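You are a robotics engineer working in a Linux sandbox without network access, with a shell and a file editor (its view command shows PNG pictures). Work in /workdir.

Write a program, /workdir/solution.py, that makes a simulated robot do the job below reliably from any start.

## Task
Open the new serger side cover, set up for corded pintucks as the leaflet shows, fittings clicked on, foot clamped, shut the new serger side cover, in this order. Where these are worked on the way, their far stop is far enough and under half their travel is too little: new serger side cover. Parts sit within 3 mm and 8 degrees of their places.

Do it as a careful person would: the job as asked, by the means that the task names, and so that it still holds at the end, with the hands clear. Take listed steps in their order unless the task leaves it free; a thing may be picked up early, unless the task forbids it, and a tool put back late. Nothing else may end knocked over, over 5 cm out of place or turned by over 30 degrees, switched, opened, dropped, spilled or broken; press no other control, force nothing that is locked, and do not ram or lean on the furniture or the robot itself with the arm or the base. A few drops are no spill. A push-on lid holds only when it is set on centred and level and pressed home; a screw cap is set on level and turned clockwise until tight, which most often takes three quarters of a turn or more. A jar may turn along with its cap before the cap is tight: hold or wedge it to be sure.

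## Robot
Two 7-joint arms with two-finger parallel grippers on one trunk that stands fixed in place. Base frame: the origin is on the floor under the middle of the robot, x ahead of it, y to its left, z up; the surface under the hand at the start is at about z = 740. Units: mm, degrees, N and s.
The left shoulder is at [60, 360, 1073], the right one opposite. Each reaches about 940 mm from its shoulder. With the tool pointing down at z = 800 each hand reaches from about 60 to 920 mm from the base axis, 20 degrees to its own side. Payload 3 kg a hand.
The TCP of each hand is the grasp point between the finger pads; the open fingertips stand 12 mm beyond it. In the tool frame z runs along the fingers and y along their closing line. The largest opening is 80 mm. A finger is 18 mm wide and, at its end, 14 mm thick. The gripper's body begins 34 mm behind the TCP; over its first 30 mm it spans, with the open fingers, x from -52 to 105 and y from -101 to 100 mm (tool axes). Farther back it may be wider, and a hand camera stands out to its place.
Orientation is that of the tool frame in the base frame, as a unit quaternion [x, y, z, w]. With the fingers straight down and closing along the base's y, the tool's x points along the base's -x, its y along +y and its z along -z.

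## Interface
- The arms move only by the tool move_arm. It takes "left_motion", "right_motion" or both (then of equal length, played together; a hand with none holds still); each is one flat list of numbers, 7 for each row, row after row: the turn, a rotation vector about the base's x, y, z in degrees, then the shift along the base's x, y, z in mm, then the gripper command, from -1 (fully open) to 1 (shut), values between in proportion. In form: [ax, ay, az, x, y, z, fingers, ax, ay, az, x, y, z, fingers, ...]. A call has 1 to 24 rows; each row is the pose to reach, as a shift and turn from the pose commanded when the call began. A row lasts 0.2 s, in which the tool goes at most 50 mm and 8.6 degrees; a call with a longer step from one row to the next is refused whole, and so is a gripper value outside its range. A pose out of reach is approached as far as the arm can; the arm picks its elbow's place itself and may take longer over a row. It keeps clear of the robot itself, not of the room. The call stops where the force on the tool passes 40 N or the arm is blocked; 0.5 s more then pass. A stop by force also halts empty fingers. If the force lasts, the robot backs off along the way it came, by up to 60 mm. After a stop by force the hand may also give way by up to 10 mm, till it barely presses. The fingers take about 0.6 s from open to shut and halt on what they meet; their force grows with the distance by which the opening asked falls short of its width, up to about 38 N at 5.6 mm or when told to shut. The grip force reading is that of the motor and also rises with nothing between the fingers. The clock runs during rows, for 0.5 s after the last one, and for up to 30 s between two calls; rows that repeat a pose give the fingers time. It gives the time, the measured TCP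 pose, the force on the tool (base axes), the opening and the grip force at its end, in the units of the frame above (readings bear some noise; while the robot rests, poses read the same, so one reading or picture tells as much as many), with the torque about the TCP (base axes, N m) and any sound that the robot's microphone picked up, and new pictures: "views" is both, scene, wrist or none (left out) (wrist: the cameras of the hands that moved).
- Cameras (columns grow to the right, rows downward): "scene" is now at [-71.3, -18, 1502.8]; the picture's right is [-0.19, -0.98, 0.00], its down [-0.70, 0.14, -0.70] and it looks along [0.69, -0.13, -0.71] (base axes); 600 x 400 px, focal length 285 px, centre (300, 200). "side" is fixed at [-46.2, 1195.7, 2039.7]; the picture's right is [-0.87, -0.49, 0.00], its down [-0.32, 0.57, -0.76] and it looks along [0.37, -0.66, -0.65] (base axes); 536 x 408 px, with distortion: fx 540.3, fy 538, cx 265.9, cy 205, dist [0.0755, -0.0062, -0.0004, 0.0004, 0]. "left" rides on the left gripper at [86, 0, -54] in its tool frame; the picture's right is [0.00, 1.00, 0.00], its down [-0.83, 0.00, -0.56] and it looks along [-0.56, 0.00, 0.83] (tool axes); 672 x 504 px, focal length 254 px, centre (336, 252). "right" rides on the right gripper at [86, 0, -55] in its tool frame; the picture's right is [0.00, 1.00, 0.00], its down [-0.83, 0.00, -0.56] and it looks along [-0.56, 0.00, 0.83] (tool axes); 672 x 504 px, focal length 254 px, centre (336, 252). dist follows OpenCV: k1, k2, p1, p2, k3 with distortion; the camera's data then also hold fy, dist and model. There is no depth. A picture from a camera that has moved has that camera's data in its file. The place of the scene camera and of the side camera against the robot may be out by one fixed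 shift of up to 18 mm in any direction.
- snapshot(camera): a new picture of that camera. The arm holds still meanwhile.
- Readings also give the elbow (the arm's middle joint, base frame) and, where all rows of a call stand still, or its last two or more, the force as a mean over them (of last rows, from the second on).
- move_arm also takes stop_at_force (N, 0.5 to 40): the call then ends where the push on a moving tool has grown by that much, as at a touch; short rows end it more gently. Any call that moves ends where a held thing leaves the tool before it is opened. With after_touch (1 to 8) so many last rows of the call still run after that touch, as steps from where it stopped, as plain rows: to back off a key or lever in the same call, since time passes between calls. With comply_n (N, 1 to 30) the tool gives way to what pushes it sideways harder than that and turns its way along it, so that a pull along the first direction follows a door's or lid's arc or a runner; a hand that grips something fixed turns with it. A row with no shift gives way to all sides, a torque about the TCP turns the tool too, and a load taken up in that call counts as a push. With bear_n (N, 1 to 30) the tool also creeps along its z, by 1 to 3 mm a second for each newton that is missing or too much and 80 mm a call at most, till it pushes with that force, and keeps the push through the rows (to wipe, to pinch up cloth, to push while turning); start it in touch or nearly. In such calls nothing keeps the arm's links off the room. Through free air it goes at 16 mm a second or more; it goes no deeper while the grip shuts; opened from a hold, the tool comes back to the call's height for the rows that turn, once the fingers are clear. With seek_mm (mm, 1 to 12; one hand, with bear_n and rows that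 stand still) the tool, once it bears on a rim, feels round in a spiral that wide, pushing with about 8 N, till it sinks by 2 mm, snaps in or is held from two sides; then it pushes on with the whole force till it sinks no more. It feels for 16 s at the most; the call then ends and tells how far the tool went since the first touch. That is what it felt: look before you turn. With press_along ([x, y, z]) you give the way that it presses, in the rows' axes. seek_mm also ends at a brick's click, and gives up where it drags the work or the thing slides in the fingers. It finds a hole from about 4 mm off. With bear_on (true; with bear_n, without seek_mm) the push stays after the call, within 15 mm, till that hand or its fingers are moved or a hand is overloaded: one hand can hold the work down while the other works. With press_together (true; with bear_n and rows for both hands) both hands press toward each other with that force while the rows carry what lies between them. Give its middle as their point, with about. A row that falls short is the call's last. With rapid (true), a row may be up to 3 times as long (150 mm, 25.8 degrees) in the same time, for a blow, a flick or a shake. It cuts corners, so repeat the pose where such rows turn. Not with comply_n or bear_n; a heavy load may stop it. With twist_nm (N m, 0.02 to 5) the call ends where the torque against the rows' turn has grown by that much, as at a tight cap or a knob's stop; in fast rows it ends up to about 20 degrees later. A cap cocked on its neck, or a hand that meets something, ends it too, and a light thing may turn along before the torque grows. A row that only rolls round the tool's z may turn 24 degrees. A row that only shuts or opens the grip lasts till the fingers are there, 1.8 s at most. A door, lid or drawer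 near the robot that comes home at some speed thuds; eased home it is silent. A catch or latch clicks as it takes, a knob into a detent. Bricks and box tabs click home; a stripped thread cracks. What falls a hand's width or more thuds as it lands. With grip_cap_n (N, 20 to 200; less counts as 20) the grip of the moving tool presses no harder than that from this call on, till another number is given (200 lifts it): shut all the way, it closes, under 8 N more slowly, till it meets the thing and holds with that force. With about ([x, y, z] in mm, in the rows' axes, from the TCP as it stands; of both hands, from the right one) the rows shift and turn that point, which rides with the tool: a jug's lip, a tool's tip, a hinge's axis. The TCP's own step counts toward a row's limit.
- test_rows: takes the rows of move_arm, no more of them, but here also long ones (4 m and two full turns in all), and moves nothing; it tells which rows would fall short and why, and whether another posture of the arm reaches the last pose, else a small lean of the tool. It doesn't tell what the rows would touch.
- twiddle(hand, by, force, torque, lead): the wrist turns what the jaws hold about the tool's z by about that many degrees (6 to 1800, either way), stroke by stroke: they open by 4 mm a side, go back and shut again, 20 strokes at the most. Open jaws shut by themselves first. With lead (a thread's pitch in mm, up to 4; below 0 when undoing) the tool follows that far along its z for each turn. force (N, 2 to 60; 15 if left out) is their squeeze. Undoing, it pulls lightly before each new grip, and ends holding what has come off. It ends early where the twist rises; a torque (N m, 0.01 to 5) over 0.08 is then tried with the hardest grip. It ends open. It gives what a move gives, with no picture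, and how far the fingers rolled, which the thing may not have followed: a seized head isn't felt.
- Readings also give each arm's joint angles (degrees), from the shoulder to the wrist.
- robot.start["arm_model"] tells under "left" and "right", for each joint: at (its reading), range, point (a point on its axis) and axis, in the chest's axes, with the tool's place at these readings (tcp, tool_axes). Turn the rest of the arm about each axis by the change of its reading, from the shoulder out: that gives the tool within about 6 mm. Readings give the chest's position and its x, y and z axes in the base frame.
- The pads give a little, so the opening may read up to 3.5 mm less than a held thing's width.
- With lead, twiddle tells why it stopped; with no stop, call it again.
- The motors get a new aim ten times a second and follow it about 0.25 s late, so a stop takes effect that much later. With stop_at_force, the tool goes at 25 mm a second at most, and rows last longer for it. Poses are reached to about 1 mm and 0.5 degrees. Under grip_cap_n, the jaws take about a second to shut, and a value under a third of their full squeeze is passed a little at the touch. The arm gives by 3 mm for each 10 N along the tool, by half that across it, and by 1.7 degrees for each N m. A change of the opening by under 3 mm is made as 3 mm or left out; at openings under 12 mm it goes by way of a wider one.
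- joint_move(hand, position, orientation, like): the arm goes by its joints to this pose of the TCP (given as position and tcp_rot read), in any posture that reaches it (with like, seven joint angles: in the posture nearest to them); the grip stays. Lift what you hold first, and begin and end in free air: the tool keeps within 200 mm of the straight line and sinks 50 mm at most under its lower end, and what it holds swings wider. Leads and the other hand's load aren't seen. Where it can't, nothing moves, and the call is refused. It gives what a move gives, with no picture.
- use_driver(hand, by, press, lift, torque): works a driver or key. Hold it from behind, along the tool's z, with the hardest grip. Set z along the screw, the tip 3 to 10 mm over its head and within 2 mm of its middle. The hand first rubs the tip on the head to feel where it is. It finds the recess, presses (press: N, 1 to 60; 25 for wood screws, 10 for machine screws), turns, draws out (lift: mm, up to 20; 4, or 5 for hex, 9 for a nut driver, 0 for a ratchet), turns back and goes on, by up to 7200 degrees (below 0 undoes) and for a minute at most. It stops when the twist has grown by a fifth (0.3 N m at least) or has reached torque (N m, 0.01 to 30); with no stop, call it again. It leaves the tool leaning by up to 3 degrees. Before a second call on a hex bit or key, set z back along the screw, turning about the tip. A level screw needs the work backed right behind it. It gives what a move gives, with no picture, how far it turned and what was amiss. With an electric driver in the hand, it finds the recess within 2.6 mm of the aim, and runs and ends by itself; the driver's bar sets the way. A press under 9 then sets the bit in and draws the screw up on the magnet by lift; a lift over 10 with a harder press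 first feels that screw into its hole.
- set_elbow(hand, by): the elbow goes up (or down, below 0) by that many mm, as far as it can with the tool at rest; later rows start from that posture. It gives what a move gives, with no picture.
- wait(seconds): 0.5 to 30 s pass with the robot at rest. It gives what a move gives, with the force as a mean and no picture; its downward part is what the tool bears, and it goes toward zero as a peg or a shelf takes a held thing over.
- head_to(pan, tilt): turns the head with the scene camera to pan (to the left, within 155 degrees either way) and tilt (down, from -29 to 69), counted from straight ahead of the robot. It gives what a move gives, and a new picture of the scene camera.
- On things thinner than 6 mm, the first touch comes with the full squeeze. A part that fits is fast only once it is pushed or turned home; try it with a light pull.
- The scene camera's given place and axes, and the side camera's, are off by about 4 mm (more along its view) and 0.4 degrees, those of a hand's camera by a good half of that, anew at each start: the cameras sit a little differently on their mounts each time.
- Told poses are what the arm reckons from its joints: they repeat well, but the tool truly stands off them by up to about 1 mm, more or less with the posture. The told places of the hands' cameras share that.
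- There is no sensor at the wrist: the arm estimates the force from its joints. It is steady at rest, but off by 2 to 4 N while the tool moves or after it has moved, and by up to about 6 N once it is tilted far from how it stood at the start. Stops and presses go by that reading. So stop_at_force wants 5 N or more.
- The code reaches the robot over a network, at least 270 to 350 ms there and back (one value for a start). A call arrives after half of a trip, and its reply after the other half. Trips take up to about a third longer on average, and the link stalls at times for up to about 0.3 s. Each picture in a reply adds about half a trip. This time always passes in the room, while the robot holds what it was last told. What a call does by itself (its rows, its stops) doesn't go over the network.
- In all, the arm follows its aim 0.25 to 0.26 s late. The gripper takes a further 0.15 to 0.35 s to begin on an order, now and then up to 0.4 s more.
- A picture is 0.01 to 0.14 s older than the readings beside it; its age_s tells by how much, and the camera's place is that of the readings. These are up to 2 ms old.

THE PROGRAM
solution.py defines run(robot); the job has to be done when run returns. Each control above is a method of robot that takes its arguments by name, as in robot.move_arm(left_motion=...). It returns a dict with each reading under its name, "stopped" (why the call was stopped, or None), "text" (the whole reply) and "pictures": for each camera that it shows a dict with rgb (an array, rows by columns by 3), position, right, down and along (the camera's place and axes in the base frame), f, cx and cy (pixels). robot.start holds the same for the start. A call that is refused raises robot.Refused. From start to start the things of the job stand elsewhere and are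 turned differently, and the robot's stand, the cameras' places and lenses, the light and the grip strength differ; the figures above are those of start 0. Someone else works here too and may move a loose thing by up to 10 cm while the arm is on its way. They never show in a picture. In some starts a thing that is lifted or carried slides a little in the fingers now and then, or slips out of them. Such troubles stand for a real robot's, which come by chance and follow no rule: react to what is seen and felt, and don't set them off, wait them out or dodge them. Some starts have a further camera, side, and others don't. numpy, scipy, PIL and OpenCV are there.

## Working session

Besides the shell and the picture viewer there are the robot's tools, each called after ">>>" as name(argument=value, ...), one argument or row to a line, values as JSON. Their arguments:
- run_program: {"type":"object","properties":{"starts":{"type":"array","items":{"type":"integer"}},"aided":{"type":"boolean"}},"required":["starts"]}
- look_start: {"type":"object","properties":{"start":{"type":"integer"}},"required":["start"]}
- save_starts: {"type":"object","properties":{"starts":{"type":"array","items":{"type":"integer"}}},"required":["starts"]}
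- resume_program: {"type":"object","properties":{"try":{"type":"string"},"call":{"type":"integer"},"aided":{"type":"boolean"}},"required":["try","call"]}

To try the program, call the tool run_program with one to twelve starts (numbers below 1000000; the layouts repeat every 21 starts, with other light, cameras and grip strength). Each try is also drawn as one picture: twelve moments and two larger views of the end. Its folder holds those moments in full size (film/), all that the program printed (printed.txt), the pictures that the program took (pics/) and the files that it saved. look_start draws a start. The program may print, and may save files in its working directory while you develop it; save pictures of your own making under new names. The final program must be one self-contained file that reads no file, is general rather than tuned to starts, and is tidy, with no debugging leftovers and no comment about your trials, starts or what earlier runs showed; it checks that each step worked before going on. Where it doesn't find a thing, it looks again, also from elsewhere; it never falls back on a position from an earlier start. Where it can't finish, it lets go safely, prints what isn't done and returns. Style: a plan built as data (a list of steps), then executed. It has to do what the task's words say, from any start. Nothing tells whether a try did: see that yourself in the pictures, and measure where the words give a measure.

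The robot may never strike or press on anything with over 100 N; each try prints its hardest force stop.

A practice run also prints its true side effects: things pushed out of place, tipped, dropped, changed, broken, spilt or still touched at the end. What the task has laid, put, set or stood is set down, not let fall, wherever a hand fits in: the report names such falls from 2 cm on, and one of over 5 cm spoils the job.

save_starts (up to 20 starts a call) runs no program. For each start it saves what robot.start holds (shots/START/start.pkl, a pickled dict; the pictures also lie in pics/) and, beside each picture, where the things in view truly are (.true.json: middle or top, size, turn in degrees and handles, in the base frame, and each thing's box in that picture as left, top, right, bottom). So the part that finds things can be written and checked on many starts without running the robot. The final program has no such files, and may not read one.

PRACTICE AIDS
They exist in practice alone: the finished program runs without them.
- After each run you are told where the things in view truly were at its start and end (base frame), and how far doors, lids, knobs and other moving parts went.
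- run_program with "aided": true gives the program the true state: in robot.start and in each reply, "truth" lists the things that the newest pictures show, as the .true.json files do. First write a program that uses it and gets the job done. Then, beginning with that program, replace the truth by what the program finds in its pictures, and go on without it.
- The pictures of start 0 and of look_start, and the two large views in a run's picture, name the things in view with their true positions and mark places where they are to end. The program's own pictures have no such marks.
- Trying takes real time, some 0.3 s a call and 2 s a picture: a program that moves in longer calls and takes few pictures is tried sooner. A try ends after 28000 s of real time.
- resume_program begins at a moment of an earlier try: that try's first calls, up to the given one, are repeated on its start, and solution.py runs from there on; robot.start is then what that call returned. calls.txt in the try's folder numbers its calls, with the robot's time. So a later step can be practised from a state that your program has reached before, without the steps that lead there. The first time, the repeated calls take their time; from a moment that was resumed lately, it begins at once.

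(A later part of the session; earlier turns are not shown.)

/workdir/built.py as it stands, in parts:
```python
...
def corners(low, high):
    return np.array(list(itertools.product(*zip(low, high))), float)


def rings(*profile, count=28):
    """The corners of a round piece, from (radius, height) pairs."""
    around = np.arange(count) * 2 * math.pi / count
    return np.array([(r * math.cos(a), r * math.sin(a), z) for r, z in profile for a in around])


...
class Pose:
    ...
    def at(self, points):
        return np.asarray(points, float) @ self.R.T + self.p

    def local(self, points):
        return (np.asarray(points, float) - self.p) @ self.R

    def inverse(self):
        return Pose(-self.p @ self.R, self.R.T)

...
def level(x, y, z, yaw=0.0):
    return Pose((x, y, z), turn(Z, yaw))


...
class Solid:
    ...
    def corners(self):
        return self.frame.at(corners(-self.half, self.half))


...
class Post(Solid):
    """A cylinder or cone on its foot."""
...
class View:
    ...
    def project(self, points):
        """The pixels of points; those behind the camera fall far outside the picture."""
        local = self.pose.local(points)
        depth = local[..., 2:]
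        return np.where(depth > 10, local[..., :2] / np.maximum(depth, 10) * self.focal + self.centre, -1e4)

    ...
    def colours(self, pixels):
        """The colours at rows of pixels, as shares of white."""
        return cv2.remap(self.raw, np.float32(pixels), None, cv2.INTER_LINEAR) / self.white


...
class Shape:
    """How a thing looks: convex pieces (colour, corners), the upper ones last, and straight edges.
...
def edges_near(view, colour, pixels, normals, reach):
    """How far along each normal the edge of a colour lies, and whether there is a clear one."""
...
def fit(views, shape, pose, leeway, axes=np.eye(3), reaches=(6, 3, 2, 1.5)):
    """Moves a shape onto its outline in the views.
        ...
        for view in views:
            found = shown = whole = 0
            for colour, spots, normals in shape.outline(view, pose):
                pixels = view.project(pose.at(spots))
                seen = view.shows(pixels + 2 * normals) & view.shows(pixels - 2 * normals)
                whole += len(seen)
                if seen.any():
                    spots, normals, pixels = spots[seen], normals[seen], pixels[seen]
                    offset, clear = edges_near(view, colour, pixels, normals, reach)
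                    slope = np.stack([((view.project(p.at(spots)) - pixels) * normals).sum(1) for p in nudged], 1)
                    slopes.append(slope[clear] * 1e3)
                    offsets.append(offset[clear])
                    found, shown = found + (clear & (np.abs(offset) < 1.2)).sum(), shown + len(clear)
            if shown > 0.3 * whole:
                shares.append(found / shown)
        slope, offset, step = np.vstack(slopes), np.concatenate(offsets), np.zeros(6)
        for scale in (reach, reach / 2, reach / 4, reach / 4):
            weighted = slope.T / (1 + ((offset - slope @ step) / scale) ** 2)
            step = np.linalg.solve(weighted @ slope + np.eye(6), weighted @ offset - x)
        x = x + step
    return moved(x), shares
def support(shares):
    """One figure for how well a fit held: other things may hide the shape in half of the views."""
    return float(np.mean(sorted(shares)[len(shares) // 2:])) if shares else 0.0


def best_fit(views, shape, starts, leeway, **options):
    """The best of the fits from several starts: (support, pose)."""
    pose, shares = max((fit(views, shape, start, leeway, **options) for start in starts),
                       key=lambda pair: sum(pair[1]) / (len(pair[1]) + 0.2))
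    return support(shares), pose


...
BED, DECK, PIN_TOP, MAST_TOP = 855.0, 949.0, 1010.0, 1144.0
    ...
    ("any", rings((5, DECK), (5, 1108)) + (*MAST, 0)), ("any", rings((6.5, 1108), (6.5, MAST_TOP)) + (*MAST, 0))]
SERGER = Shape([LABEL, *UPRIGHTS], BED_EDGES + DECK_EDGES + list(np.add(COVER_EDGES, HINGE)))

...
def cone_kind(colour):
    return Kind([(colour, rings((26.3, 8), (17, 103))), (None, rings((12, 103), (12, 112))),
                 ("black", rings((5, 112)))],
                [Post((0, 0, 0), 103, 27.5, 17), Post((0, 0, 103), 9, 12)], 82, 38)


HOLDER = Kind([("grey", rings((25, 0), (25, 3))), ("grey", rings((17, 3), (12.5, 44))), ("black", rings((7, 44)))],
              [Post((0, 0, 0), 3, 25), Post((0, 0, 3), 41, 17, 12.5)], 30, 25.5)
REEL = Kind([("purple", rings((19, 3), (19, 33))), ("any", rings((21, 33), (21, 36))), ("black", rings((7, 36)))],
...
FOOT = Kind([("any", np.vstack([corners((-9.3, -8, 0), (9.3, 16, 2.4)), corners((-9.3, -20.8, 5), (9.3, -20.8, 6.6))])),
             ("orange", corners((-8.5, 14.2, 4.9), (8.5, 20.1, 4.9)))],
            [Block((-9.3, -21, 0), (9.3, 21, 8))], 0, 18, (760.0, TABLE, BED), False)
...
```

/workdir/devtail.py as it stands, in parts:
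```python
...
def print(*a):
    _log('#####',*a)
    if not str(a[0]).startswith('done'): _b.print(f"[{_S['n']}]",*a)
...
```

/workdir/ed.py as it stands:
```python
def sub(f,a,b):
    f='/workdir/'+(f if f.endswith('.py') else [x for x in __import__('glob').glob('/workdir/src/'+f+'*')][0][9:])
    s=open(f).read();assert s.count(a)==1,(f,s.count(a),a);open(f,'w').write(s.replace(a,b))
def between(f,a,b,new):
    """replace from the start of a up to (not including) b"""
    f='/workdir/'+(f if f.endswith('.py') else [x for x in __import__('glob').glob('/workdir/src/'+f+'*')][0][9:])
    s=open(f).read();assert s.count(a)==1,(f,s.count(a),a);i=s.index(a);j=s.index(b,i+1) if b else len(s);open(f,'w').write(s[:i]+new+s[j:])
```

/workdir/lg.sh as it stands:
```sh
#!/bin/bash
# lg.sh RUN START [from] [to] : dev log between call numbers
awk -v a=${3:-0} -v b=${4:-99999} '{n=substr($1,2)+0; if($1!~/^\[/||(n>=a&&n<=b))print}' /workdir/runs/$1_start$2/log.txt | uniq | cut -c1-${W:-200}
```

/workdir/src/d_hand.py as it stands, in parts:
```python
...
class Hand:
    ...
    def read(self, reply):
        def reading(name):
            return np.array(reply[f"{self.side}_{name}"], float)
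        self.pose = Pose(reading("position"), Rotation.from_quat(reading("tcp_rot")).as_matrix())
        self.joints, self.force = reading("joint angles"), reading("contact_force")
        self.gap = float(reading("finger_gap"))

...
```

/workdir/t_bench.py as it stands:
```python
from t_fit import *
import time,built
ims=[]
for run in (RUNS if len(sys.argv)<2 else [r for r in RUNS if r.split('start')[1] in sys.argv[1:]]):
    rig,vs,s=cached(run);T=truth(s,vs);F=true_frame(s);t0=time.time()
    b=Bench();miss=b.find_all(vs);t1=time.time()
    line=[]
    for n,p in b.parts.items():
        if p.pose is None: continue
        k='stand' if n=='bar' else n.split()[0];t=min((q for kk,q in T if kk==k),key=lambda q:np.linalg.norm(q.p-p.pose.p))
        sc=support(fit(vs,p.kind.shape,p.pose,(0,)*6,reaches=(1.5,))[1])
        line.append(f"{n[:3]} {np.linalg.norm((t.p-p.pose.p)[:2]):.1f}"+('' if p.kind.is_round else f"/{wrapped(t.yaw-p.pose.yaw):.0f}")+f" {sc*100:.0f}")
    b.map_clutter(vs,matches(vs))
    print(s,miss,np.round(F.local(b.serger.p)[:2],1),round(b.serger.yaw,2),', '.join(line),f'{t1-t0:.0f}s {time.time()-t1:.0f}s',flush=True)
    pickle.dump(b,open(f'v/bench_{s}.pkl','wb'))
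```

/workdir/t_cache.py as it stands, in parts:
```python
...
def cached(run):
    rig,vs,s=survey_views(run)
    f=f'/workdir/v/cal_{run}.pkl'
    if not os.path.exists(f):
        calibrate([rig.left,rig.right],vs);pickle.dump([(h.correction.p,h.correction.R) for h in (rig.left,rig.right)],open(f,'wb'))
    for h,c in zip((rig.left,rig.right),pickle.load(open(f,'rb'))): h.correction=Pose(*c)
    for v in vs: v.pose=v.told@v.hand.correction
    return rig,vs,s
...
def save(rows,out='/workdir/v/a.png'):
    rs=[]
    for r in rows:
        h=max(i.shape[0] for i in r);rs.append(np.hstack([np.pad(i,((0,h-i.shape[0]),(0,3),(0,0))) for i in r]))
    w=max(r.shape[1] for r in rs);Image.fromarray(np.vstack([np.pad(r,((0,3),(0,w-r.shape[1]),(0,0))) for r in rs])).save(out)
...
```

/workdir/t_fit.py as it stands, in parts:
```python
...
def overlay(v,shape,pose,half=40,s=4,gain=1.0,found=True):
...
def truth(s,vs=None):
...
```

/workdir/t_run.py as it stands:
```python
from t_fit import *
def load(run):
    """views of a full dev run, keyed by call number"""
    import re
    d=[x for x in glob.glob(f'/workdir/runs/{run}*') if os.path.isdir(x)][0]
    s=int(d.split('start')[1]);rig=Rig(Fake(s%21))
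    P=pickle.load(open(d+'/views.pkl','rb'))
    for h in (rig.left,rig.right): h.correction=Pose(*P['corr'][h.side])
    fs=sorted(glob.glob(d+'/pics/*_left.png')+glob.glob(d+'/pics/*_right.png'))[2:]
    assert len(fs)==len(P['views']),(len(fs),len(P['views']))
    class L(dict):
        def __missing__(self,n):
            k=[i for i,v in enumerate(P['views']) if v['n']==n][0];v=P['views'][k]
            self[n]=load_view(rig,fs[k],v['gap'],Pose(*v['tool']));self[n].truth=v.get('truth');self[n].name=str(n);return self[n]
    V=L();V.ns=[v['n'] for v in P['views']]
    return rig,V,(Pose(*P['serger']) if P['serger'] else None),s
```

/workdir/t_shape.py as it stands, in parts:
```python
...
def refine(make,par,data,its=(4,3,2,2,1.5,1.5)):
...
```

```bash
cd /workdir && export OMP_NUM_THREADS=1 && cat > /tmp/a.py <<'E'
import sys;sys.path.insert(0,'/workdir')
from t_run import *
ims=[]
for run,ns in (('032_start1',(131,137,143)),('032_start0',(140,146,153,162))):
  rig,V,F,s=load(run)
  row=[]
  for n in ns:
    v=V[n]
    row.append(cv2.resize(np.uint8(np.clip(v.raw/v.white*220,0,255))[230:420,241:431],(380,380),interpolation=cv2.INTER_CUBIC))
  ims.append(row[-3:])
save(ims)
E
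python /tmp/a.py; ./lg.sh 032 0 128 177
```

```text
[128 t276]   grip (0,) 0.0
[133 t291]   call move_arm left [-27.6, 46.8, 916.4] F [0.5, -0.5, 1.5] gap 0.0 ['heard: click']  
[135 t293]   grip (0,) 0.0
[136 t296] ##### done: clamp the foot with the lever
[137 t298]   grip (80.0,) 80.2
[140 t304]   look left [-27.6, 248.2, 814.6] az 0 tilt 0 gap 80.2
[140 t304]   measure inspect guide True [-60.2, 260.4, 740.0] yaw -99.9 lean 0.0 by [-0.1, 0.4, 0.0] [0.97]
[141 t306]   grip (14,) 14.1
[146 t317]   look left [-61.1, 256.6, 786.0] az 10 tilt 28 gap 14.1
[146 t317]   measure seat_guide guide True [-59.4, 260.4, 740.0] yaw -99.9 lean 0.0 by [0.8, 0.3, 0.0] [0.74]
[150 t324]   call move_arm left [-59.8, 257.0, 761.2] F [0.7, 0.4, 0.9] gap 14.1 [] stopped in row 7 (left hand): the force on the tool changed by as much as was asked; the c 
[150 t324]   touch short 4.0 [-59.8, 257.0, 761.2]
[152 t326]   grip (0,) 9.5
[153 t328]   look left [-60.4, 256.4, 761.6] az 10 tilt 28 gap 9.5
[153 t328]   in hand ([-0.9, 3.4, 0.0], [-0.4, 0.8, 0.2])
[162 t349]   look left [-74.6, -70.2, 895.5] az 20 tilt 28 gap 9.5
[162 t349]   in hand ([0.7, 0.8, -0.7], [-0.1, 0.0, 0.2])
[165 t354]   call move_arm left [-74.3, -70.7, 871.5] F [1.4, 1.2, 1.2] gap 9.5 [] stopped in row 7 (left hand): the force on the tool changed by as much as was asked; the c 
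[165 t354]   touch short 4.0 [-74.3, -70.7, 871.5]
[165 t354]   set_down height 1.0
[166 t356]   grip (16,) 15.6
[168 t359]   grip (0,) 0.0
[171 t365]   call move_arm left [-71.5, -70.2, 879.8] F [0.7, 0.7, 0.4] gap 0.0 [] stopped in row 8 (left hand): the force on the tool changed by as much as was asked; the c 
[171 t365]   touch short 4.5 [-71.5, -70.2, 879.8]
[174 t369]   call move_arm left [-71.2, -70.7, 878.2] F [-0.5, 5.5, 15.4] gap 0.0 ['heard: snap']  
[175 t370]   press True [-71.5, -70.5, 878.7]
[176 t372]   grip (0,) 0.0
[177 t373] ##### done: click the guide into its pocket
[177 t373]   move holder 1 [('right', 10, 55, 12, [[0.0, 0.0, 160.0]], -85, 12, 'pin 1', 0.0)] 2s
```

View /workdir/v/a.png

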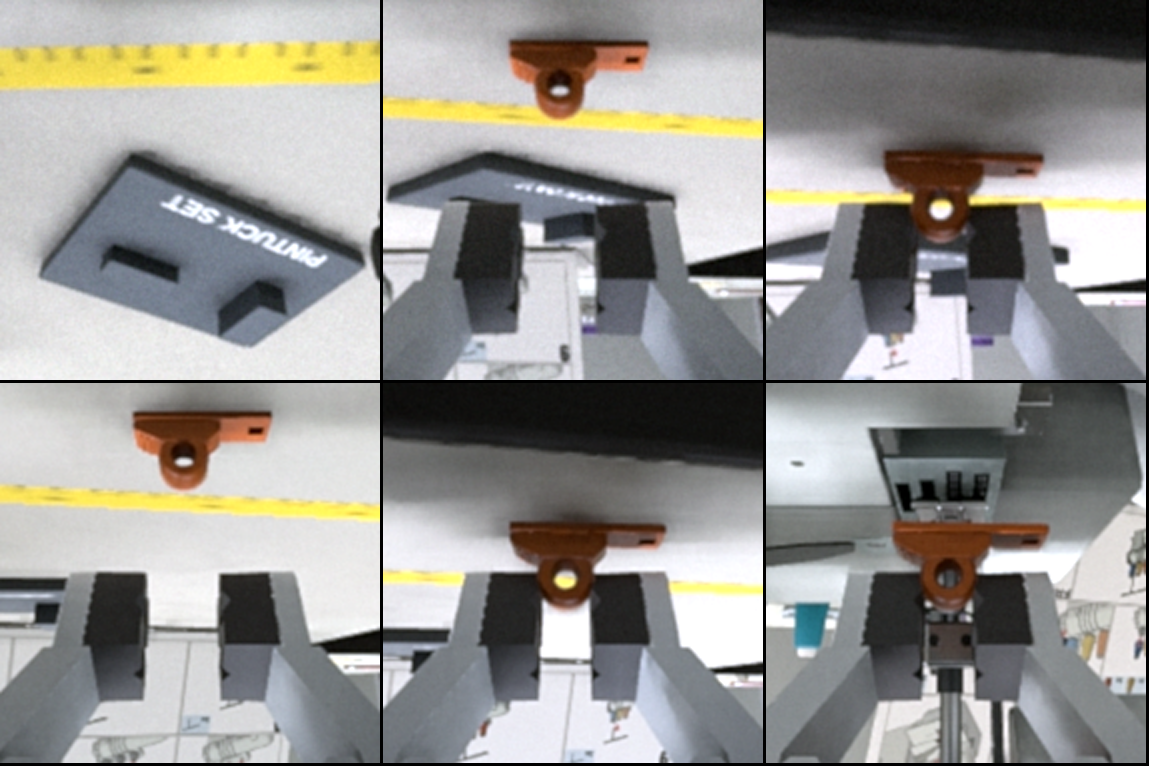

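```bash
cd /workdir && export OMP_NUM_THREADS=1 && ./lg.sh 032 0 30 128 | grep -v "find\|ROUTE"; ./lg.sh 032 1 60 118 | grep -v "find\|ROUTE"; cat > /tmp/a.py <<'E'
import sys;sys.path.insert(0,'/workdir')
from t_run import *
ims=[]
for run in ('032_start0','032_start1'):
  rig,V,F,s=load(run)
  import re
  L=open(f'/workdir/runs/{run}/log.txt').read()
  ms=re.findall(r'\[(\d+) t\d+\]   measure slide_foot foot \w+ \[(.*?)\] yaw (\S+)',L)
  row=[]
  for n,p,y in ms:
    P=F@level(*eval(p),float(y));row.append(overlay(V[int(n)],FOOT.shape,P,48,6,1.2))
  ims.append(row)
save(ims)
E
python /tmp/a.py
```

```text
[30 t54]   look right [700.2, -499.8, 1200.1] az 105 tilt -8 gap 80.2
[30 t54]   serger ([518.1, 70.0, 0.0], 19.96)
[30 t54] ##### done: look the table over
[36 t87]   look left [159.4, 80.7, 831.2] az 0 tilt 0 gap 80.2
[36 t87]   measure inspect guide True [126.1, 92.8, 756.0] yaw -101.6 lean 0.0 by [-0.3, 0.5, 0.0] [1.0]
[36 t87]   measure inspect foot True [132.2, 144.1, 760.0] yaw -101.4 lean 0.0 by [-0.4, 0.5, 0.0] [0.87]
[37 t89]   grip (34,) 33.8
[46 t108]   touch short 0.7 [126.1, 145.5, 771.7]
[47 t110]   grip (0,) 18.2
[48 t111]   look left [125.8, 145.5, 771.7] az 8 tilt 30 gap 18.2
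[48 t111]   in hand ([1.0, 0.0, 2.2], [0.0, -3.7, -0.0])
[54 t125]   look left [-82.2, -70.0, 887.4] az 20 tilt 30 gap 17.9
[54 t125]   in hand ([-0.0, 0.0, 3.6], [-0.1, -10.3, 0.1])
[57 t130]   call move_arm left [-67.0, -70.5, 870.2] F [1.7, -0.1, 0.0] gap 17.9 [] stopped in row 5 (left hand): the force on the tool changed by as much as was asked; the c 
[58 t131]   call move_arm left [-67.2, -70.6, 870.2] F [1.8, -0.1, 0.2] gap 17.9 [] stopped in row 3 (left hand): the force on the tool changed by as much as was asked; the c 
[58 t131]   touch short 7.5 [-67.2, -70.6, 870.2]
[58 t131]   set_down height 3.5
[59 t133]   grip (28,) 27.7
[61 t137]   grip (80.0,) 80.2
[64 t141]   look left [-115.2, -69.3, 925.0] az 20 tilt 0 gap 80.2
[64 t141]   measure lay_foot foot True [-60.7, -69.9, 855.0] yaw -95.3 lean 0.0 by [-0.0, 0.5, 0.0] [0.78]
[64 t141] ##### done: lay the foot ready on the needle plate
[69 t152]   look left [158.8, 80.3, 830.5] az -0 tilt 0 gap 80.2
[69 t152]   measure inspect guide True [126.0, 93.0, 756.0] yaw -101.5 lean 0.0 by [-0.2, 0.2, 0.0] [1.0]
[70 t154]   grip (26,) 26.2
[76 t165]   touch short 0.4 [125.4, 90.2, 770.4]
[77 t167]   grip (0,) 8.7
[78 t168]   look left [125.3, 89.9, 770.7] az -82 tilt 0 gap 8.7
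[78 t168]   in hand None
[81 t174]   look left [-60.3, 256.3, 789.3] az -80 tilt 0 gap 8.7
[84 t179]   call move_arm left [-61.1, 256.9, 754.9] F [-0.4, -1.3, 0.4] gap 8.7 [] stopped in row 7 (left hand): the force on the tool changed by as much as was asked; the c 
[84 t179]   touch short 3.2 [-61.1, 256.9, 754.9]
[84 t179]   set_down height 0.1
[85 t181]   grip (26,) 25.8
[87 t184]   look left [-60.9, 257.1, 799.4] az -80 tilt 0 gap 25.8
[87 t184]   measure confirm guide True [-60.2, 259.9, 740.0] yaw -99.0 lean 0.0 by [-0.2, -0.1, 0.0] [0.96]
[87 t184] ##### done: stand the guide ready, clear of the cover
[88 t186]   grip (56,) 55.9
[92 t197]   touch short 0.4 [-29.4, 14.9, 835.7]
[93 t199]   grip (0,) 39.9
[96 t209]   grip (56,) 55.9
[97 t211] ##### done: open the side cover
[102 t221]   look right [-114.9, -70.0, 925.7] az 20 tilt -0 gap 80.2
[102 t221]   measure slide_foot foot True [-60.5, -70.7, 855.0] yaw -91.3 lean 0.0 by [0.5, -0.7, 0.0] [0.93]
[103 t223]   grip (30,) 29.6
[111 t242]   call move_arm right [-79.9, -70.4, 870.1] F [-4.4, 0.0, 5.3] gap 29.6 [] stopped in row 9 (right hand): the force on the tool changed by as much as was asked; the  
[111 t242]   touch short 3.1 [-79.9, -70.4, 870.1]
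[114 t246]   grip (0,) 18.2
[119 t257]   grip (30,) 30.0
[121 t260]   grip (80.0,) 80.2
[127 t274]   look right [-115.6, -70.3, 924.9] az 20 tilt 0 gap 80.2
[127 t274]   measure slide_foot foot True [-31.3, -70.1, 855.0] yaw -88.2 lean 0.0 by [-1.8, -0.3, 0.0] [0.75]
[127 t274] ##### done: slide the foot under the presser bar
[128 t276]   grip (0,) 0.0
[63 t137]   look left [113.4, 207.9, 831.1] az 0 tilt -0 gap 79.9
[63 t137]   measure inspect guide True [80.5, 220.4, 756.0] yaw -142.4 lean 0.0 by [0.4, -0.1, 0.0] [1.0]
[64 t139]   grip (26,) 26.3
[68 t148]   touch short 0.4 [78.1, 218.8, 771.1]
[69 t149]   grip (0,) 9.0
[70 t150]   look left [78.1, 218.7, 771.3] az -123 tilt 0 gap 9.0
[70 t150]   in hand ([0.8, 0.1, -0.1], [0.1, 5.6, -0.1])
[73 t156]   look left [-41.1, 276.8, 790.4] az -80 tilt 0 gap 9.0
[73 t156]   in hand ([-2.5, -0.1, 1.4], [-0.0, -3.2, -0.0])
[76 t161]   call move_arm left [-40.8, 277.3, 755.2] F [0.2, -0.5, 1.5] gap 9.0 [] stopped in row 6 (left hand): the force on the tool changed by as much as was asked; the c 
[76 t161]   touch short 2.9 [-40.8, 277.3, 755.2]
[76 t161]   set_down height -0.1
[77 t162]   grip (26,) 25.9
[79 t166]   look left [-41.0, 277.7, 800.1] az -80 tilt 0 gap 25.9
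[79 t166]   measure confirm guide True [-40.3, 279.7, 740.0] yaw -100.1 lean 0.0 by [-0.2, -0.4, 0.0] [0.95]
[79 t166] ##### done: stand the guide ready, clear of the cover
[80 t167]   grip (56,) 55.8
[84 t178]   touch short 0.8 [-29.9, 15.2, 835.8]
[85 t180]   grip (0,) 40.0
[88 t190]   grip (56,) 55.8
[89 t192] ##### done: open the side cover
[93 t201]   look right [-114.9, -70.4, 925.0] az 20 tilt -0 gap 79.9
[93 t201]   measure slide_foot foot True [-61.1, -71.1, 855.0] yaw -91.1 lean 0.0 by [-0.3, -0.2, 0.0] [0.93]
[94 t203]   grip (30,) 30.6
[102 t220]   call move_arm right [-80.1, -71.3, 869.5] F [3.4, -0.2, 0.7] gap 30.6 [] stopped in row 9 (right hand): the force on the tool changed by as much as was asked; the  
[102 t220]   touch short 2.5 [-80.1, -71.3, 869.5]
[105 t225]   grip (0,) 18.0
[109 t233]   grip (30,) 29.9
[111 t237]   grip (80.0,) 79.9
[117 t250]   look right [-115.3, -70.2, 925.3] az 20 tilt -0 gap 79.9
[117 t250]   measure slide_foot foot False [-29.5, -70.4, 855.0] yaw -90.0 lean 0.0 by [0.0, 0.0, 0.0] [0.62]
[117 t250] ##### done: slide the foot under the presser bar
[118 t252]   grip (0,) 0.0
```

View /workdir/v/a.png

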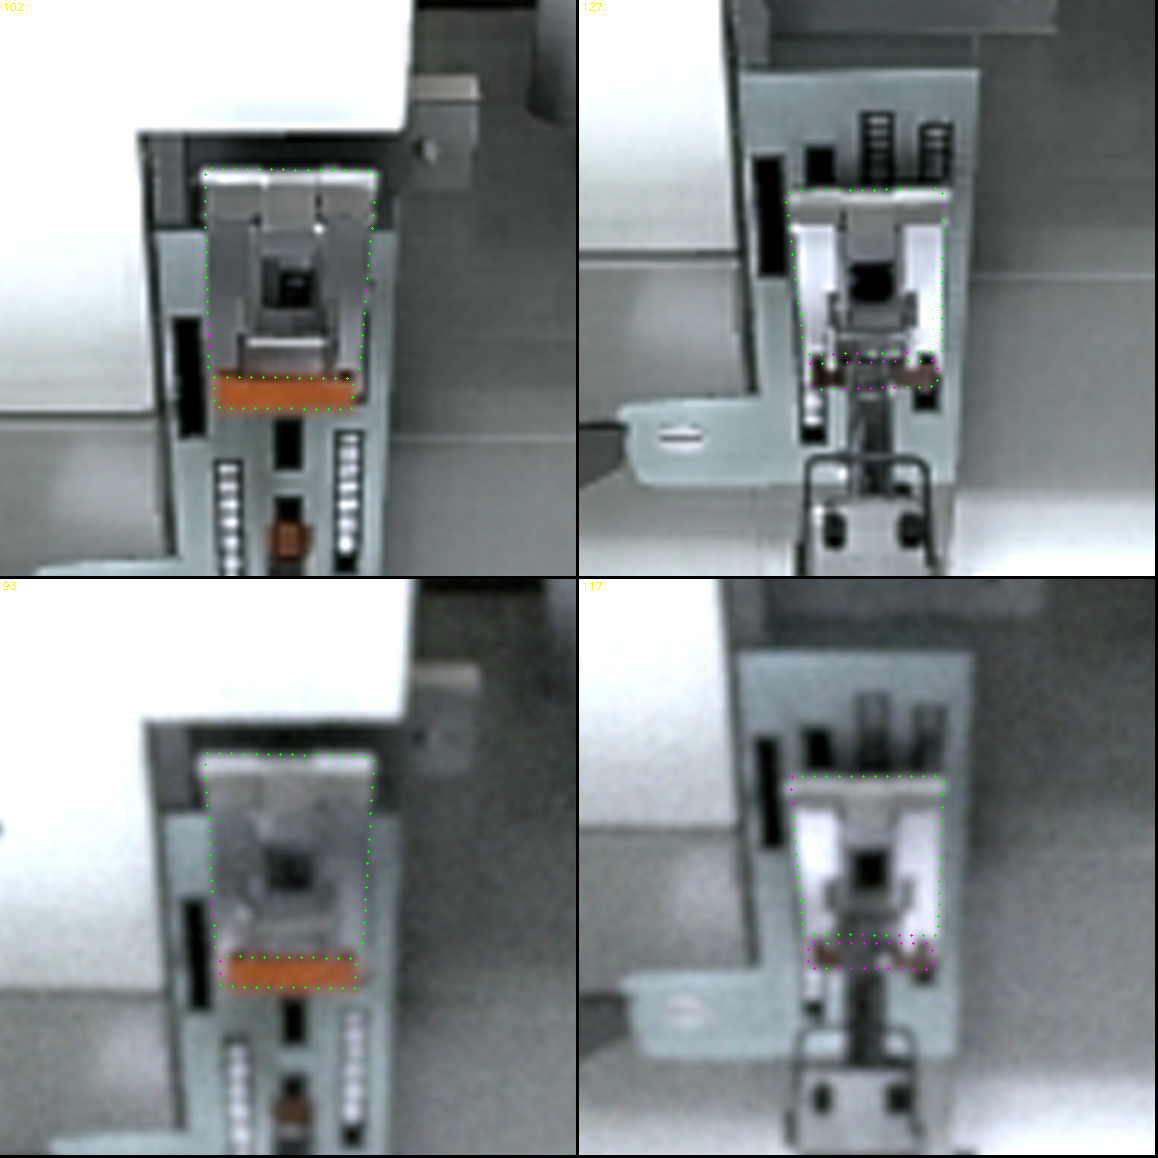

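```bash
cd /workdir && export OMP_NUM_THREADS=1 && cat > /tmp/a.py <<'E'
import sys;sys.path.insert(0,'/workdir')
from t_run import *
def ortho(v,F,z,u0=-90,u1=0,v0=-110,v1=-45,s=7):
    us=np.arange(u1,u0,-1/s);vs=np.arange(v1,v0,-1/s)
    P=np.stack([*np.meshgrid(us,vs,indexing='ij'),np.full((len(us),len(vs)),z)],-1)
    im=np.uint8(np.clip(v.colours(v.project(F.at(P)))*260,0,255))
    for u in range(-80,0,10):
        y=int((u1-u)*s);im[y,::6]=(255,0,0);cv2.putText(im,str(u),(0,y),0,0.35,(255,0,0))
    for w in range(-100,-45,10):
        x=int((v1-w)*s);im[::6,x]=(255,0,0);cv2.putText(im,str(w),(x,10),0,0.35,(255,0,0))
    return im
rig,V,F,s=load('032_start0');F=level(518,70,0,20)
row=[ortho(V[n],F,855) for n in (64,102,127)]
save([row])
E
python /tmp/a.py
```

```text
(no output)
```

View /workdir/v/a.png

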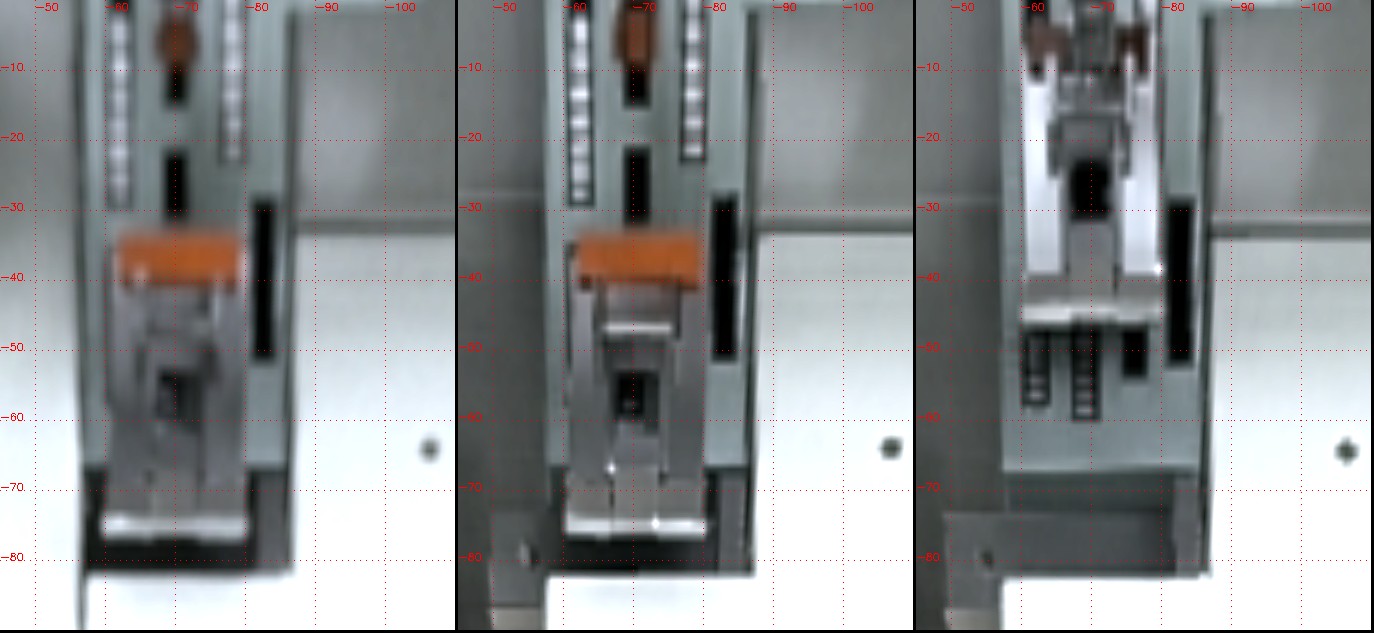

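```bash
cd /workdir && export OMP_NUM_THREADS=1 && python -c "
import json
t=json.load(open('shots/0/pics/000_scene.true.json')) if __import__('os').path.exists('shots/0/pics/000_scene.true.json') else None
print(str(t)[:900])"; ls shots/0 shots/0/pics; cat > /tmp/a.py <<'E'
import sys;sys.path.insert(0,'/workdir')
from t_run import *
import re
from scipy.optimize import least_squares
data=[]
for run in ('031_start0','031_start1','032_start0','032_start1'):
  try: rig,V,F,s=load(run)
  except Exception as e: print(run,e);continue
  L=open(f'/workdir/runs/{run}/log.txt').read()
  ms=re.findall(r'\[(\d+) t\d+\]   measure (?:slide|lay)_foot foot',L)
  data+=[(V[int(n)],level(518,70,0,20)) for n in ms]
print(len(data))
E0=[((-28.7,-81.5),(-28.7,-84)),((-51.5,-81.5),(-51.5,-84)),((-30,-84.3),(-50,-84.3)),((-30,-81),(-50,-81)),((-82,-60),(-82,-80)),((-80,-86.9),(-38,-86.9)),((-33.3,-92),(-33.3,-130)),((-1.5,-90),(-1.5,-104)),((-129.9,-62),(-129.9,-130))]
for a,b in E0:
    out=[]
    for v,F in data:
        sh=Shape(edges=[[(*a,855),(*b,855)]])
        ax=0 if a[0]==b[0] else 1
        P,s=fit([v],sh,F,np.eye(6)[ax]*10,axes=F.R,reaches=(3,2,1.5))
        out.append(f"{F.local(P.p)[ax]:5.1f}/{support(s):.1f}")
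    print(a,b,' '.join(out))
E
python /tmp/a.py
```

```text
{'time_s': 0.0, 'things': [{'name': 'new serger side cover', 'centre': [479.0, 31.0, 809.0], 'handles': [[487.0, 66.0, 841.0]], 'moves': 'turns', 'axis': [-0.94, -0.34, 0.0], 'pivot': [518.0, 70.0, 758.0], 'now': -0.0, 'shut_open': [0.0, 55.0], 'box': [228, 208, 271, 257]}, {'name': 'corded tuck foot', 'centre': [593.0, 250.0, 764.0], 'size': [19.0, 42.0, 8.0], 'yaw': -81.0, 'tilt': 0, 'foot_top_z': [760.0, 768.0], 'box': [181, 223, 188, 232]}, {'name': 'cone holder', 'centre': [605.0, -250.0, 762.0], 'size': [50.0, 50.0, 44.0], 'yaw': -110.0, 'tilt': 0, 'foot_top_z': [740.0, 784.0], 'box': [322, 198, 334, 214]}, {'name': 'serger cone', 'centre': [760.0, -444.0, 796.0], 'size': [55.0, 55.0, 112.0], 'yaw': -95.0, 'tilt': 0, 'foot_top_z': [740.0, 852.0], 'box': [356, 152, 371, 177]}, {'name': 'cone holder', 'centre': [587.0, -406.0, 762.0], 'size': [50.0, 50.0, 44.0], 'yaw': -95.0, 'tilt':
shots/0:
pics
start.pkl

shots/0/pics:
000_left.json
000_left.png
000_left.true.json
000_right.json
000_right.png
000_right.true.json
000_scene.json
000_scene.png
000_scene.true.json
000_side.json
000_side.png
000_side.true.json
10
(-28.7, -81.5) (-28.7, -84)   0.0/0.0   0.0/0.0   0.0/0.0   0.0/0.0   0.0/0.0   0.0/0.0   0.0/0.0   0.0/0.0   0.0/0.0   0.0/0.0
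(-51.5, -81.5) (-51.5, -84)   0.0/0.0   0.0/0.0   0.0/0.0   0.0/0.0   0.0/0.0   0.0/0.0   0.0/0.0   0.0/0.0   0.0/0.0   0.0/0.0
(-30, -84.3) (-50, -84.3)   0.0/1.0  -0.2/1.0   0.8/1.0   0.1/1.0   0.3/1.0  -0.3/1.0  -0.0/1.0   0.3/1.0   0.3/1.0   0.4/1.0
(-30, -81) (-50, -81)  -0.1/1.0   0.1/1.0   0.4/1.0  -0.4/1.0  -0.1/1.0  -0.3/1.0   0.5/1.0   0.0/1.0  -0.1/1.0  -0.0/0.7
(-82, -60) (-82, -80)  -0.1/1.0  -0.0/1.0  -0.9/1.0  -1.0/1.0  -0.1/1.0  -0.1/1.0  -0.6/1.0  -0.8/1.0  -1.1/1.0  -1.0/1.0
(-80, -86.9) (-38, -86.9)  -0.4/1.0  -0.4/1.0   0.2/1.0  -0.5/1.0  -0.1/1.0  -0.5/1.0  -0.2/1.0  -0.2/1.0  -0.3/1.0  -0.2/1.0
(-33.3, -92) (-33.3, -130)  -1.0/1.0  -0.3/1.0  -1.7/1.0  -2.1/1.0  -0.6/1.0  -0.3/1.0  -1.0/1.0  -1.7/1.0  -2.1/1.0  -1.7/1.0
(-1.5, -90) (-1.5, -104)   1.0/1.0   1.8/1.0   0.0/1.0  -0.3/1.0   1.2/1.0   1.6/1.0   1.1/1.0   0.1/1.0  -0.5/1.0   0.0/1.0
(-129.9, -62) (-129.9, -130)   0.3/1.0   0.4/1.0  -0.4/1.0  -0.7/1.0   0.2/1.0   0.5/1.0   0.1/1.0  -0.3/1.0  -0.8/1.0  -0.5/1.0
```

```bash
cd /workdir && export OMP_NUM_THREADS=1 && cat > /tmp/a.py <<'E'
import sys;sys.path.insert(0,'/workdir')
from t_run import *
rig,V,F,s=load('032_start0')
rows=[]
for a,b,p in ((218,224,(-97.1,-470.7,740)),(245,251,(-27.9,-330.6,740))):
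    H=V[a].tool.inverse()@F@level(*p);H.p[1]-=V[a].tool.local(F.at(p)+30*Z)[1]
    rows+=[[overlay(V[n],HOLDER.shape,V[n].tool@H,85,2,1.5) for n in (a,b)]]
H=V[48].tool.inverse()@F@level(132.2,144.1,760,-101.4);H.p[1]=0
rows[0].append(overlay(V[48],FOOT.shape,V[48].tool@H,57,3,1.2));rows[1].append(overlay(V[54],FOOT.shape,V[54].tool@H,57,3,1.2))
save(rows)
E
python /tmp/a.py
```

```text
(no output)
```

View /workdir/v/a.png

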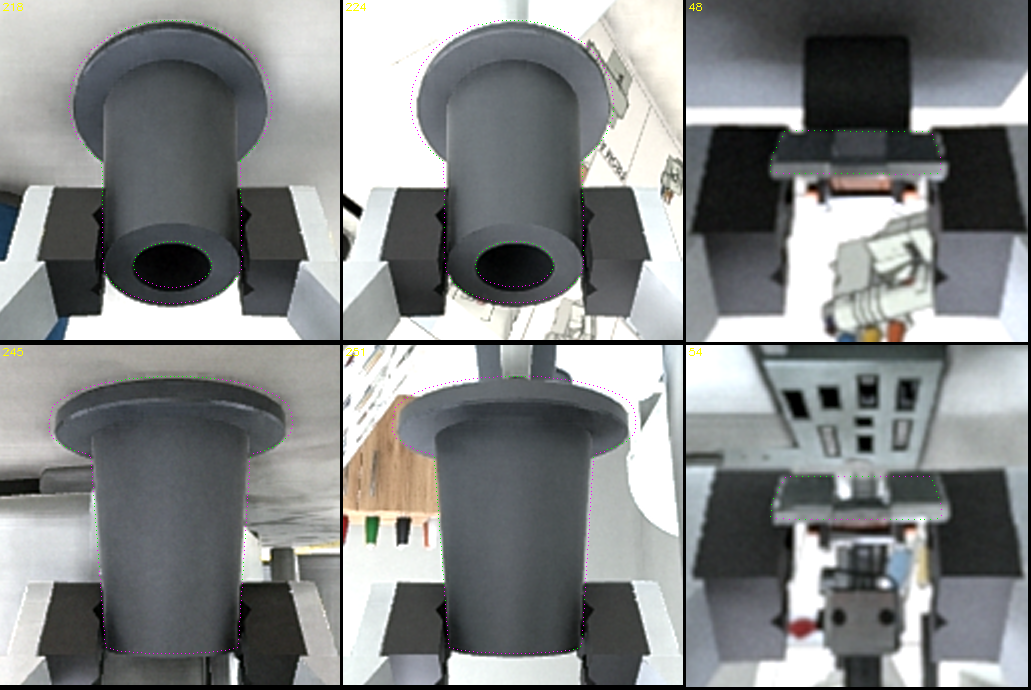

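```bash
cd /workdir && export OMP_NUM_THREADS=1 && cat > /tmp/a.py <<'E'
import sys;sys.path.insert(0,'/workdir')
from t_run import *
from t_shape import refine
rig,V,F,s=load('032_start0')
def holder(p): return Shape([("grey", rings((p[0], 0), (p[0], p[1]))), ("grey", rings((p[2], p[1]), (p[3], p[4]))), ("black", rings((p[5], p[4])))])
par=(24.2,3,16,12,44,6.7)
groups=[((186,188,190,192,195),(-174.3,-564.8,740)),((213,215,218),(-97.1,-470.7,740)),((236,242,245),(-27.9,-330.6,740)),((208,),(153,-258.6,949)),((231,),(153,-186.5,949)),((257,),(147.7,-335,949))]
for it in range(2):
    data=[]
    for ns,p in groups:
        vs=[V[n] for n in ns];P,sh=fit(vs,holder(par),F@level(*p),(5,5,0,0,0,0));print(np.round(F.local(P.p),1),np.round(sh,2))
        data+=[(v,fit([v],holder(par),P,(.3,.3,0,0,0,0))[0]) for v in vs]
    par=refine(holder,par,data,(3,2,1.5))
def cone(p,c='yellow'): return Shape([(c, rings((p[0], 3), (p[1], 8), (p[2], 100), (p[3], 104))), (None, rings((12, 103), (12, 112))), ("black", rings((p[4], p[5])))])
par=(26,27.6,17.9,16.5,5.5,112)
vs=[V[n] for n in (186,188,190,192,213,215,260,262,264)]
for it in range(2):
    P,sh=fit(vs,cone(par),F@level(-62.5,-630.7,740),(5,5,0,0,0,0));print(np.round(F.local(P.p),1),np.round(sh,2))
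    par=refine(cone,par,[(v,fit([v],cone(par),P,(.3,.3,0,0,0,0))[0]) for v in vs],(3,2,1.5))
E
python /tmp/a.py
```

```text
[-174.1 -565.2  740. ] [0.61 0.31 0.63 0.23 0.61]
[ -97.1 -470.9  740. ] [0.73 0.21 0.71]
[ -27.8 -330.7  740. ] [0.49 0.59 0.63]
[ 153.  -257.6  949. ] [0.44]
[ 152.9 -186.5  949. ] [0.45]
[ 147.8 -335.2  949. ] [0.35]
[24.4  3.9 16.  12.6 44.7  7.2] 0.78
[-174.6 -565.1  740. ] [0.93 0.88 0.98 0.87 0.78]
[ -97.3 -470.9  740. ] [0.98 0.93 0.91]
[ -28.  -330.9  740. ] [0.83 0.8  0.63]
[ 153.  -257.9  949. ] [0.9]
[ 153.1 -186.3  949. ] [0.9]
[ 147.3 -335.1  949. ] [0.72]
[24.7  4.7 15.9 12.8 44.7  7.2] 0.86
[ -61.9 -630.   740. ] [0.71 0.77 0.71 0.77 0.69 0.87 0.85 0.83]
[ 21.5  27.7  18.   16.5   5.8 114.6] 0.9
[ -61.9 -630.   740. ] [0.97 0.87 0.95 0.88 0.83 0.91 0.92 0.98]
[ 21.5  27.7  18.   16.5   5.8 114.5] 0.94
```

```bash
cd /workdir && export OMP_NUM_THREADS=1 && cat > /tmp/e.py <<'E'
import sys;sys.path.insert(0,'/workdir')
from ed import *
sub('f_fit','''                    offset, clear = edges_near(view, colour, pixels, normals, reach)
''','''                    zoom = max(1.0, 0.55 * view.focal / view.pose.local(pose.at(spots))[:, 2].mean())
                    offset, clear = edges_near(view, colour, pixels, normals, reach * zoom)
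''')
sub('f_fit','(np.abs(offset) < 1.2)).sum()','(np.abs(offset) < 1.2 * zoom)).sum()')
sub('g_parts','''rings((26.3, 8), (17, 103))), (None, rings((12, 103), (12, 112))),
                 ("black", rings((5, 112)))],''','''rings((27.7, 8), (18, 100), (16.5, 104))), (None, rings((12, 103), (12, 113))),
                 ("black", rings((5.8, 113.5)))],''')
sub('g_parts','''rings((25, 0), (25, 3))), ("grey", rings((17, 3), (12.5, 44))), ("black", rings((7, 44)))],
              [Post((0, 0, 0), 3, 25), Post((0, 0, 3), 41, 17, 12.5)]''','''rings((24.7, 0), (24.7, 4))), ("grey", rings((16, 4), (12.7, 44))), ("black", rings((7.2, 44.4)))],
              [Post((0, 0, 0), 4, 25), Post((0, 0, 4), 40, 16, 12.5)]''')
sub('g_parts','''SERGER = Shape(''','''PLATE = Shape([("black", corners((-52, -84.1, BED), (-29, -81, BED)))], [[(*a, BED), (*b, BED)] for a, b in [
    ((-82.5, -60), (-82.5, -80)), ((-80, -87.1), (-38, -87.1)), ((-34.5, -92), (-34.5, -130)),
    ((-0.9, -90), (-0.9, -104)), ((-130, -62), (-130, -130))]])
SERGER = Shape(''')
E
python /tmp/e.py; cat > /tmp/a.py <<'E'
import sys;sys.path.insert(0,'/workdir')
from t_run import *
import re
SOLE=Shape([FOOT.shape.pieces[0],(None,FOOT.shape.pieces[1][1])])
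for run in ('031_start0','031_start1','032_start0','032_start1'):
  rig,V,F,s=load(run)
  L=open(f'/workdir/runs/{run}/log.txt').read()
  for n,p in re.findall(r'\[(\d+) t\d+\]   measure (?:slide|lay)_foot foot \w+ \[(.*?)\]',L):
    v=V[int(n)];p=eval(p)
    G,sh=fit([v],PLATE,F,(2,2,1,0,0,0.5),reaches=(5,3,2,1.5))
    out=f"{run} {n} plate {np.round(F.local(G.p),1)} {G.yaw-F.yaw:.1f} {sh[0]:.2f}"
    for S in (FOOT.shape,SOLE):
        sc,P=best_fit([v],S,[G@level(p[0]+d,-70.4,855,-90) for d in(-2,0,2)],(3,3,0,0,0,4),reaches=(4,3,2,1.5))
        out+=f" | {np.round(G.local(P.p)[:2],1)} {P.yaw-G.yaw:.1f} {sc:.2f}"
    print(out)
E
python /tmp/a.py; python t_bench.py 2>&1 | tail -12 | cut -c1-260
```

```text
031_start0 63 plate [ 0.5 -0.4 -0.1] -0.2 1.00 | [-60.9 -70.7] -90.4 0.96 | [-61.2 -70.7] -90.9 0.98
031_start0 101 plate [-0.  -0.1  0.4] 0.1 1.00 | [-60.8 -70.6] -90.1 0.99 | [-60.9 -70.7] -90.6 0.98
031_start1 59 plate [ 0.9 -0.2 -0.2] -0.2 1.00 | [-61.5 -70.4] -90.6 0.93 | [-66.6 -70.4] -90.8 0.88
031_start1 93 plate [ 0.7 -1.  -0.3] -0.2 1.00 | [-61.5 -70.3] -90.5 0.91 | [-66.4 -70.5] -90.8 0.83
032_start0 64 plate [0.1 0.1 0.3] -0.0 1.00 | [-61.2 -70.5] -91.0 0.92 | [-61.4 -70.4] -91.5 0.96
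032_start0 102 plate [ 0.4 -0.4  0.2] -0.0 1.00 | [-61.1 -70.3] -91.2 0.96 | [-61.1 -70.4] -91.6 0.96
032_start0 127 plate [ 0.2 -0.1  0. ] -0.1 0.98 | [-31.4 -70. ] -88.1 0.80 | [-31.5 -70. ] -88.1 0.94
032_start1 59 plate [ 1.1 -0.9 -0.3] -0.2 1.00 | [-61.2 -70.4] -90.3 0.92 | [-61.4 -70.4] -90.9 0.90
032_start1 93 plate [ 0.4 -0.8 -0.2] -0.1 1.00 | [-61.1 -70.4] -91.0 0.96 | [-61.3 -70.5] -91.3 0.98
032_start1 117 plate [ 0.5 -0.7 -0.1] -0.0 0.98 | [-29.8 -69.8] -89.2 0.62 | [-29.8 -69.8] -89.2 0.88
0 [] [ 0.2 -0.2] 19.94 gui 0.2/-3 100, foo 0.4/0 94, ree 0.6 92, cap 1.3 100, bar 2.0/1 84, sta 0.3/0 84, hol 0.6 100, hol 0.8 100, hol 1.3 87, ora 1.4 90, yel 1.1 95, blu 1.7 97 14s 2s
13 [] [-0.1  0.6] 20.04 gui 0.5/0 98, foo 0.7/-1 92, ree 0.5 88, cap 0.7 100, bar 2.3/-0 95, sta 2.0/-1 90, hol 0.7 100, hol 1.0 99, hol 0.6 98, ora 0.9 93, yel 0.5 93, blu 1.4 88 15s 2s
1 [] [-0.8  0.6] 20.07 gui 1.1/0 100, foo 0.5/0 97, ree 1.2 87, cap 0.3 96, bar 1.8/0 88, sta 2.1/-0 92, hol 1.3 100, hol 1.4 97, hol 0.9 93, ora 1.0 63, yel 0.4 80, blu 0.4 79 13s 2s
2 ['foot'] [0.  0.4] 20.05 gui 1.0/0 99, ree 1.0 90, cap 0.4 100, bar 0.6/-0 95, sta 0.9/0 96, hol 0.2 100, hol 0.3 98, hol 0.3 98, ora 1.0 91, yel 0.9 94, blu 2.0 73 14s 2s
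4 [] [ 0.3 -1.2] 19.89 gui 1.1/0 100, foo 1.0/-0 98, ree 1.4 88, cap 2.5 100, bar 2.2/-0 90, sta 2.1/-0 95, hol 1.2 100, hol 1.7 98, hol 1.9 77, ora 2.7 91, yel 1.6 92, blu 1.7 88 14s 2s
6 [] [-1.   0.3] 20.01 gui 1.6/-0 100, foo 1.6/0 98, ree 1.3 89, cap 1.4 99, bar 1.1/1 88, sta 1.8/-180 84, hol 0.9 100, hol 1.7 100, hol 1.8 100, ora 1.6 93, yel 0.9 96, blu 0.6 84 14s 2s
9 [] [-0.5 -0.1] 19.98 gui 1.5/-4 100, foo 1.4/-1 92, ree 0.3 88, cap 0.3 100, bar 0.4/-0 86, sta 0.5/1 90, hol 0.9 100, hol 0.4 99, hol 0.2 91, ora 1.7 82, yel 0.8 91, blu 1.4 66 14s 3s
15 [] [0.1 0.9] 19.97 gui 1.1/-2 100, foo 1.0/0 97, ree 0.8 89, cap 1.2 100, bar 1.0/-1 94, sta 1.9/0 96, hol 0.8 99, hol 1.3 100, hol 0.7 98, ora 0.4 85, yel 0.4 95, blu 1.3 80 14s 2s
17 [] [ 0.3 -0.3] 19.92 gui 1.6/0 100, foo 1.2/1 92, ree 1.1 85, cap 1.5 96, bar 2.0/0 88, sta 1.8/0 88, hol 1.2 100, hol 1.0 100, hol 1.1 100, ora 0.7 86, yel 0.8 86, blu 1.2 74 13s 2s
19 [] [ 0.3 -0.3] 20.03 gui 1.0/-1 100, foo 0.2/0 98, ree 1.2 85, cap 0.7 100, bar 0.2/0 90, sta 0.6/-0 86, hol 1.3 100, hol 0.4 100, hol 1.2 92, ora 0.9 94, yel 1.8 98, blu 1.7 80 14s 2s
```

```bash
cd /workdir && export OMP_NUM_THREADS=1 && cat > /tmp/a.py <<'E'
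import sys;sys.path.insert(0,'/workdir')
from t_fit import *
rows=[]
for run,c in (('027_start1','orange'),('027_start9','blue')):
    rig,vs,s=cached(run)
    P=dict(truth(s,vs))[c];S=cone_kind(c).shape
    P,sh=fit(vs,S,P,(10,10,0,0,0,0));print(np.round(sh,2))
    ok=[v for v in vs if fit([v],S,P,(0,)*6,reaches=(2,))[1]]
    rows.append([overlay(v,S,P,32,3) for v in ok][:7])
save(rows)
E
python /tmp/a.py
```

```text
[0.   0.   0.   0.   0.   0.68 0.47 0.78 0.66 0.57]
[0.   0.54 0.   0.   0.   0.75 0.57 0.84 0.68 0.66]
```

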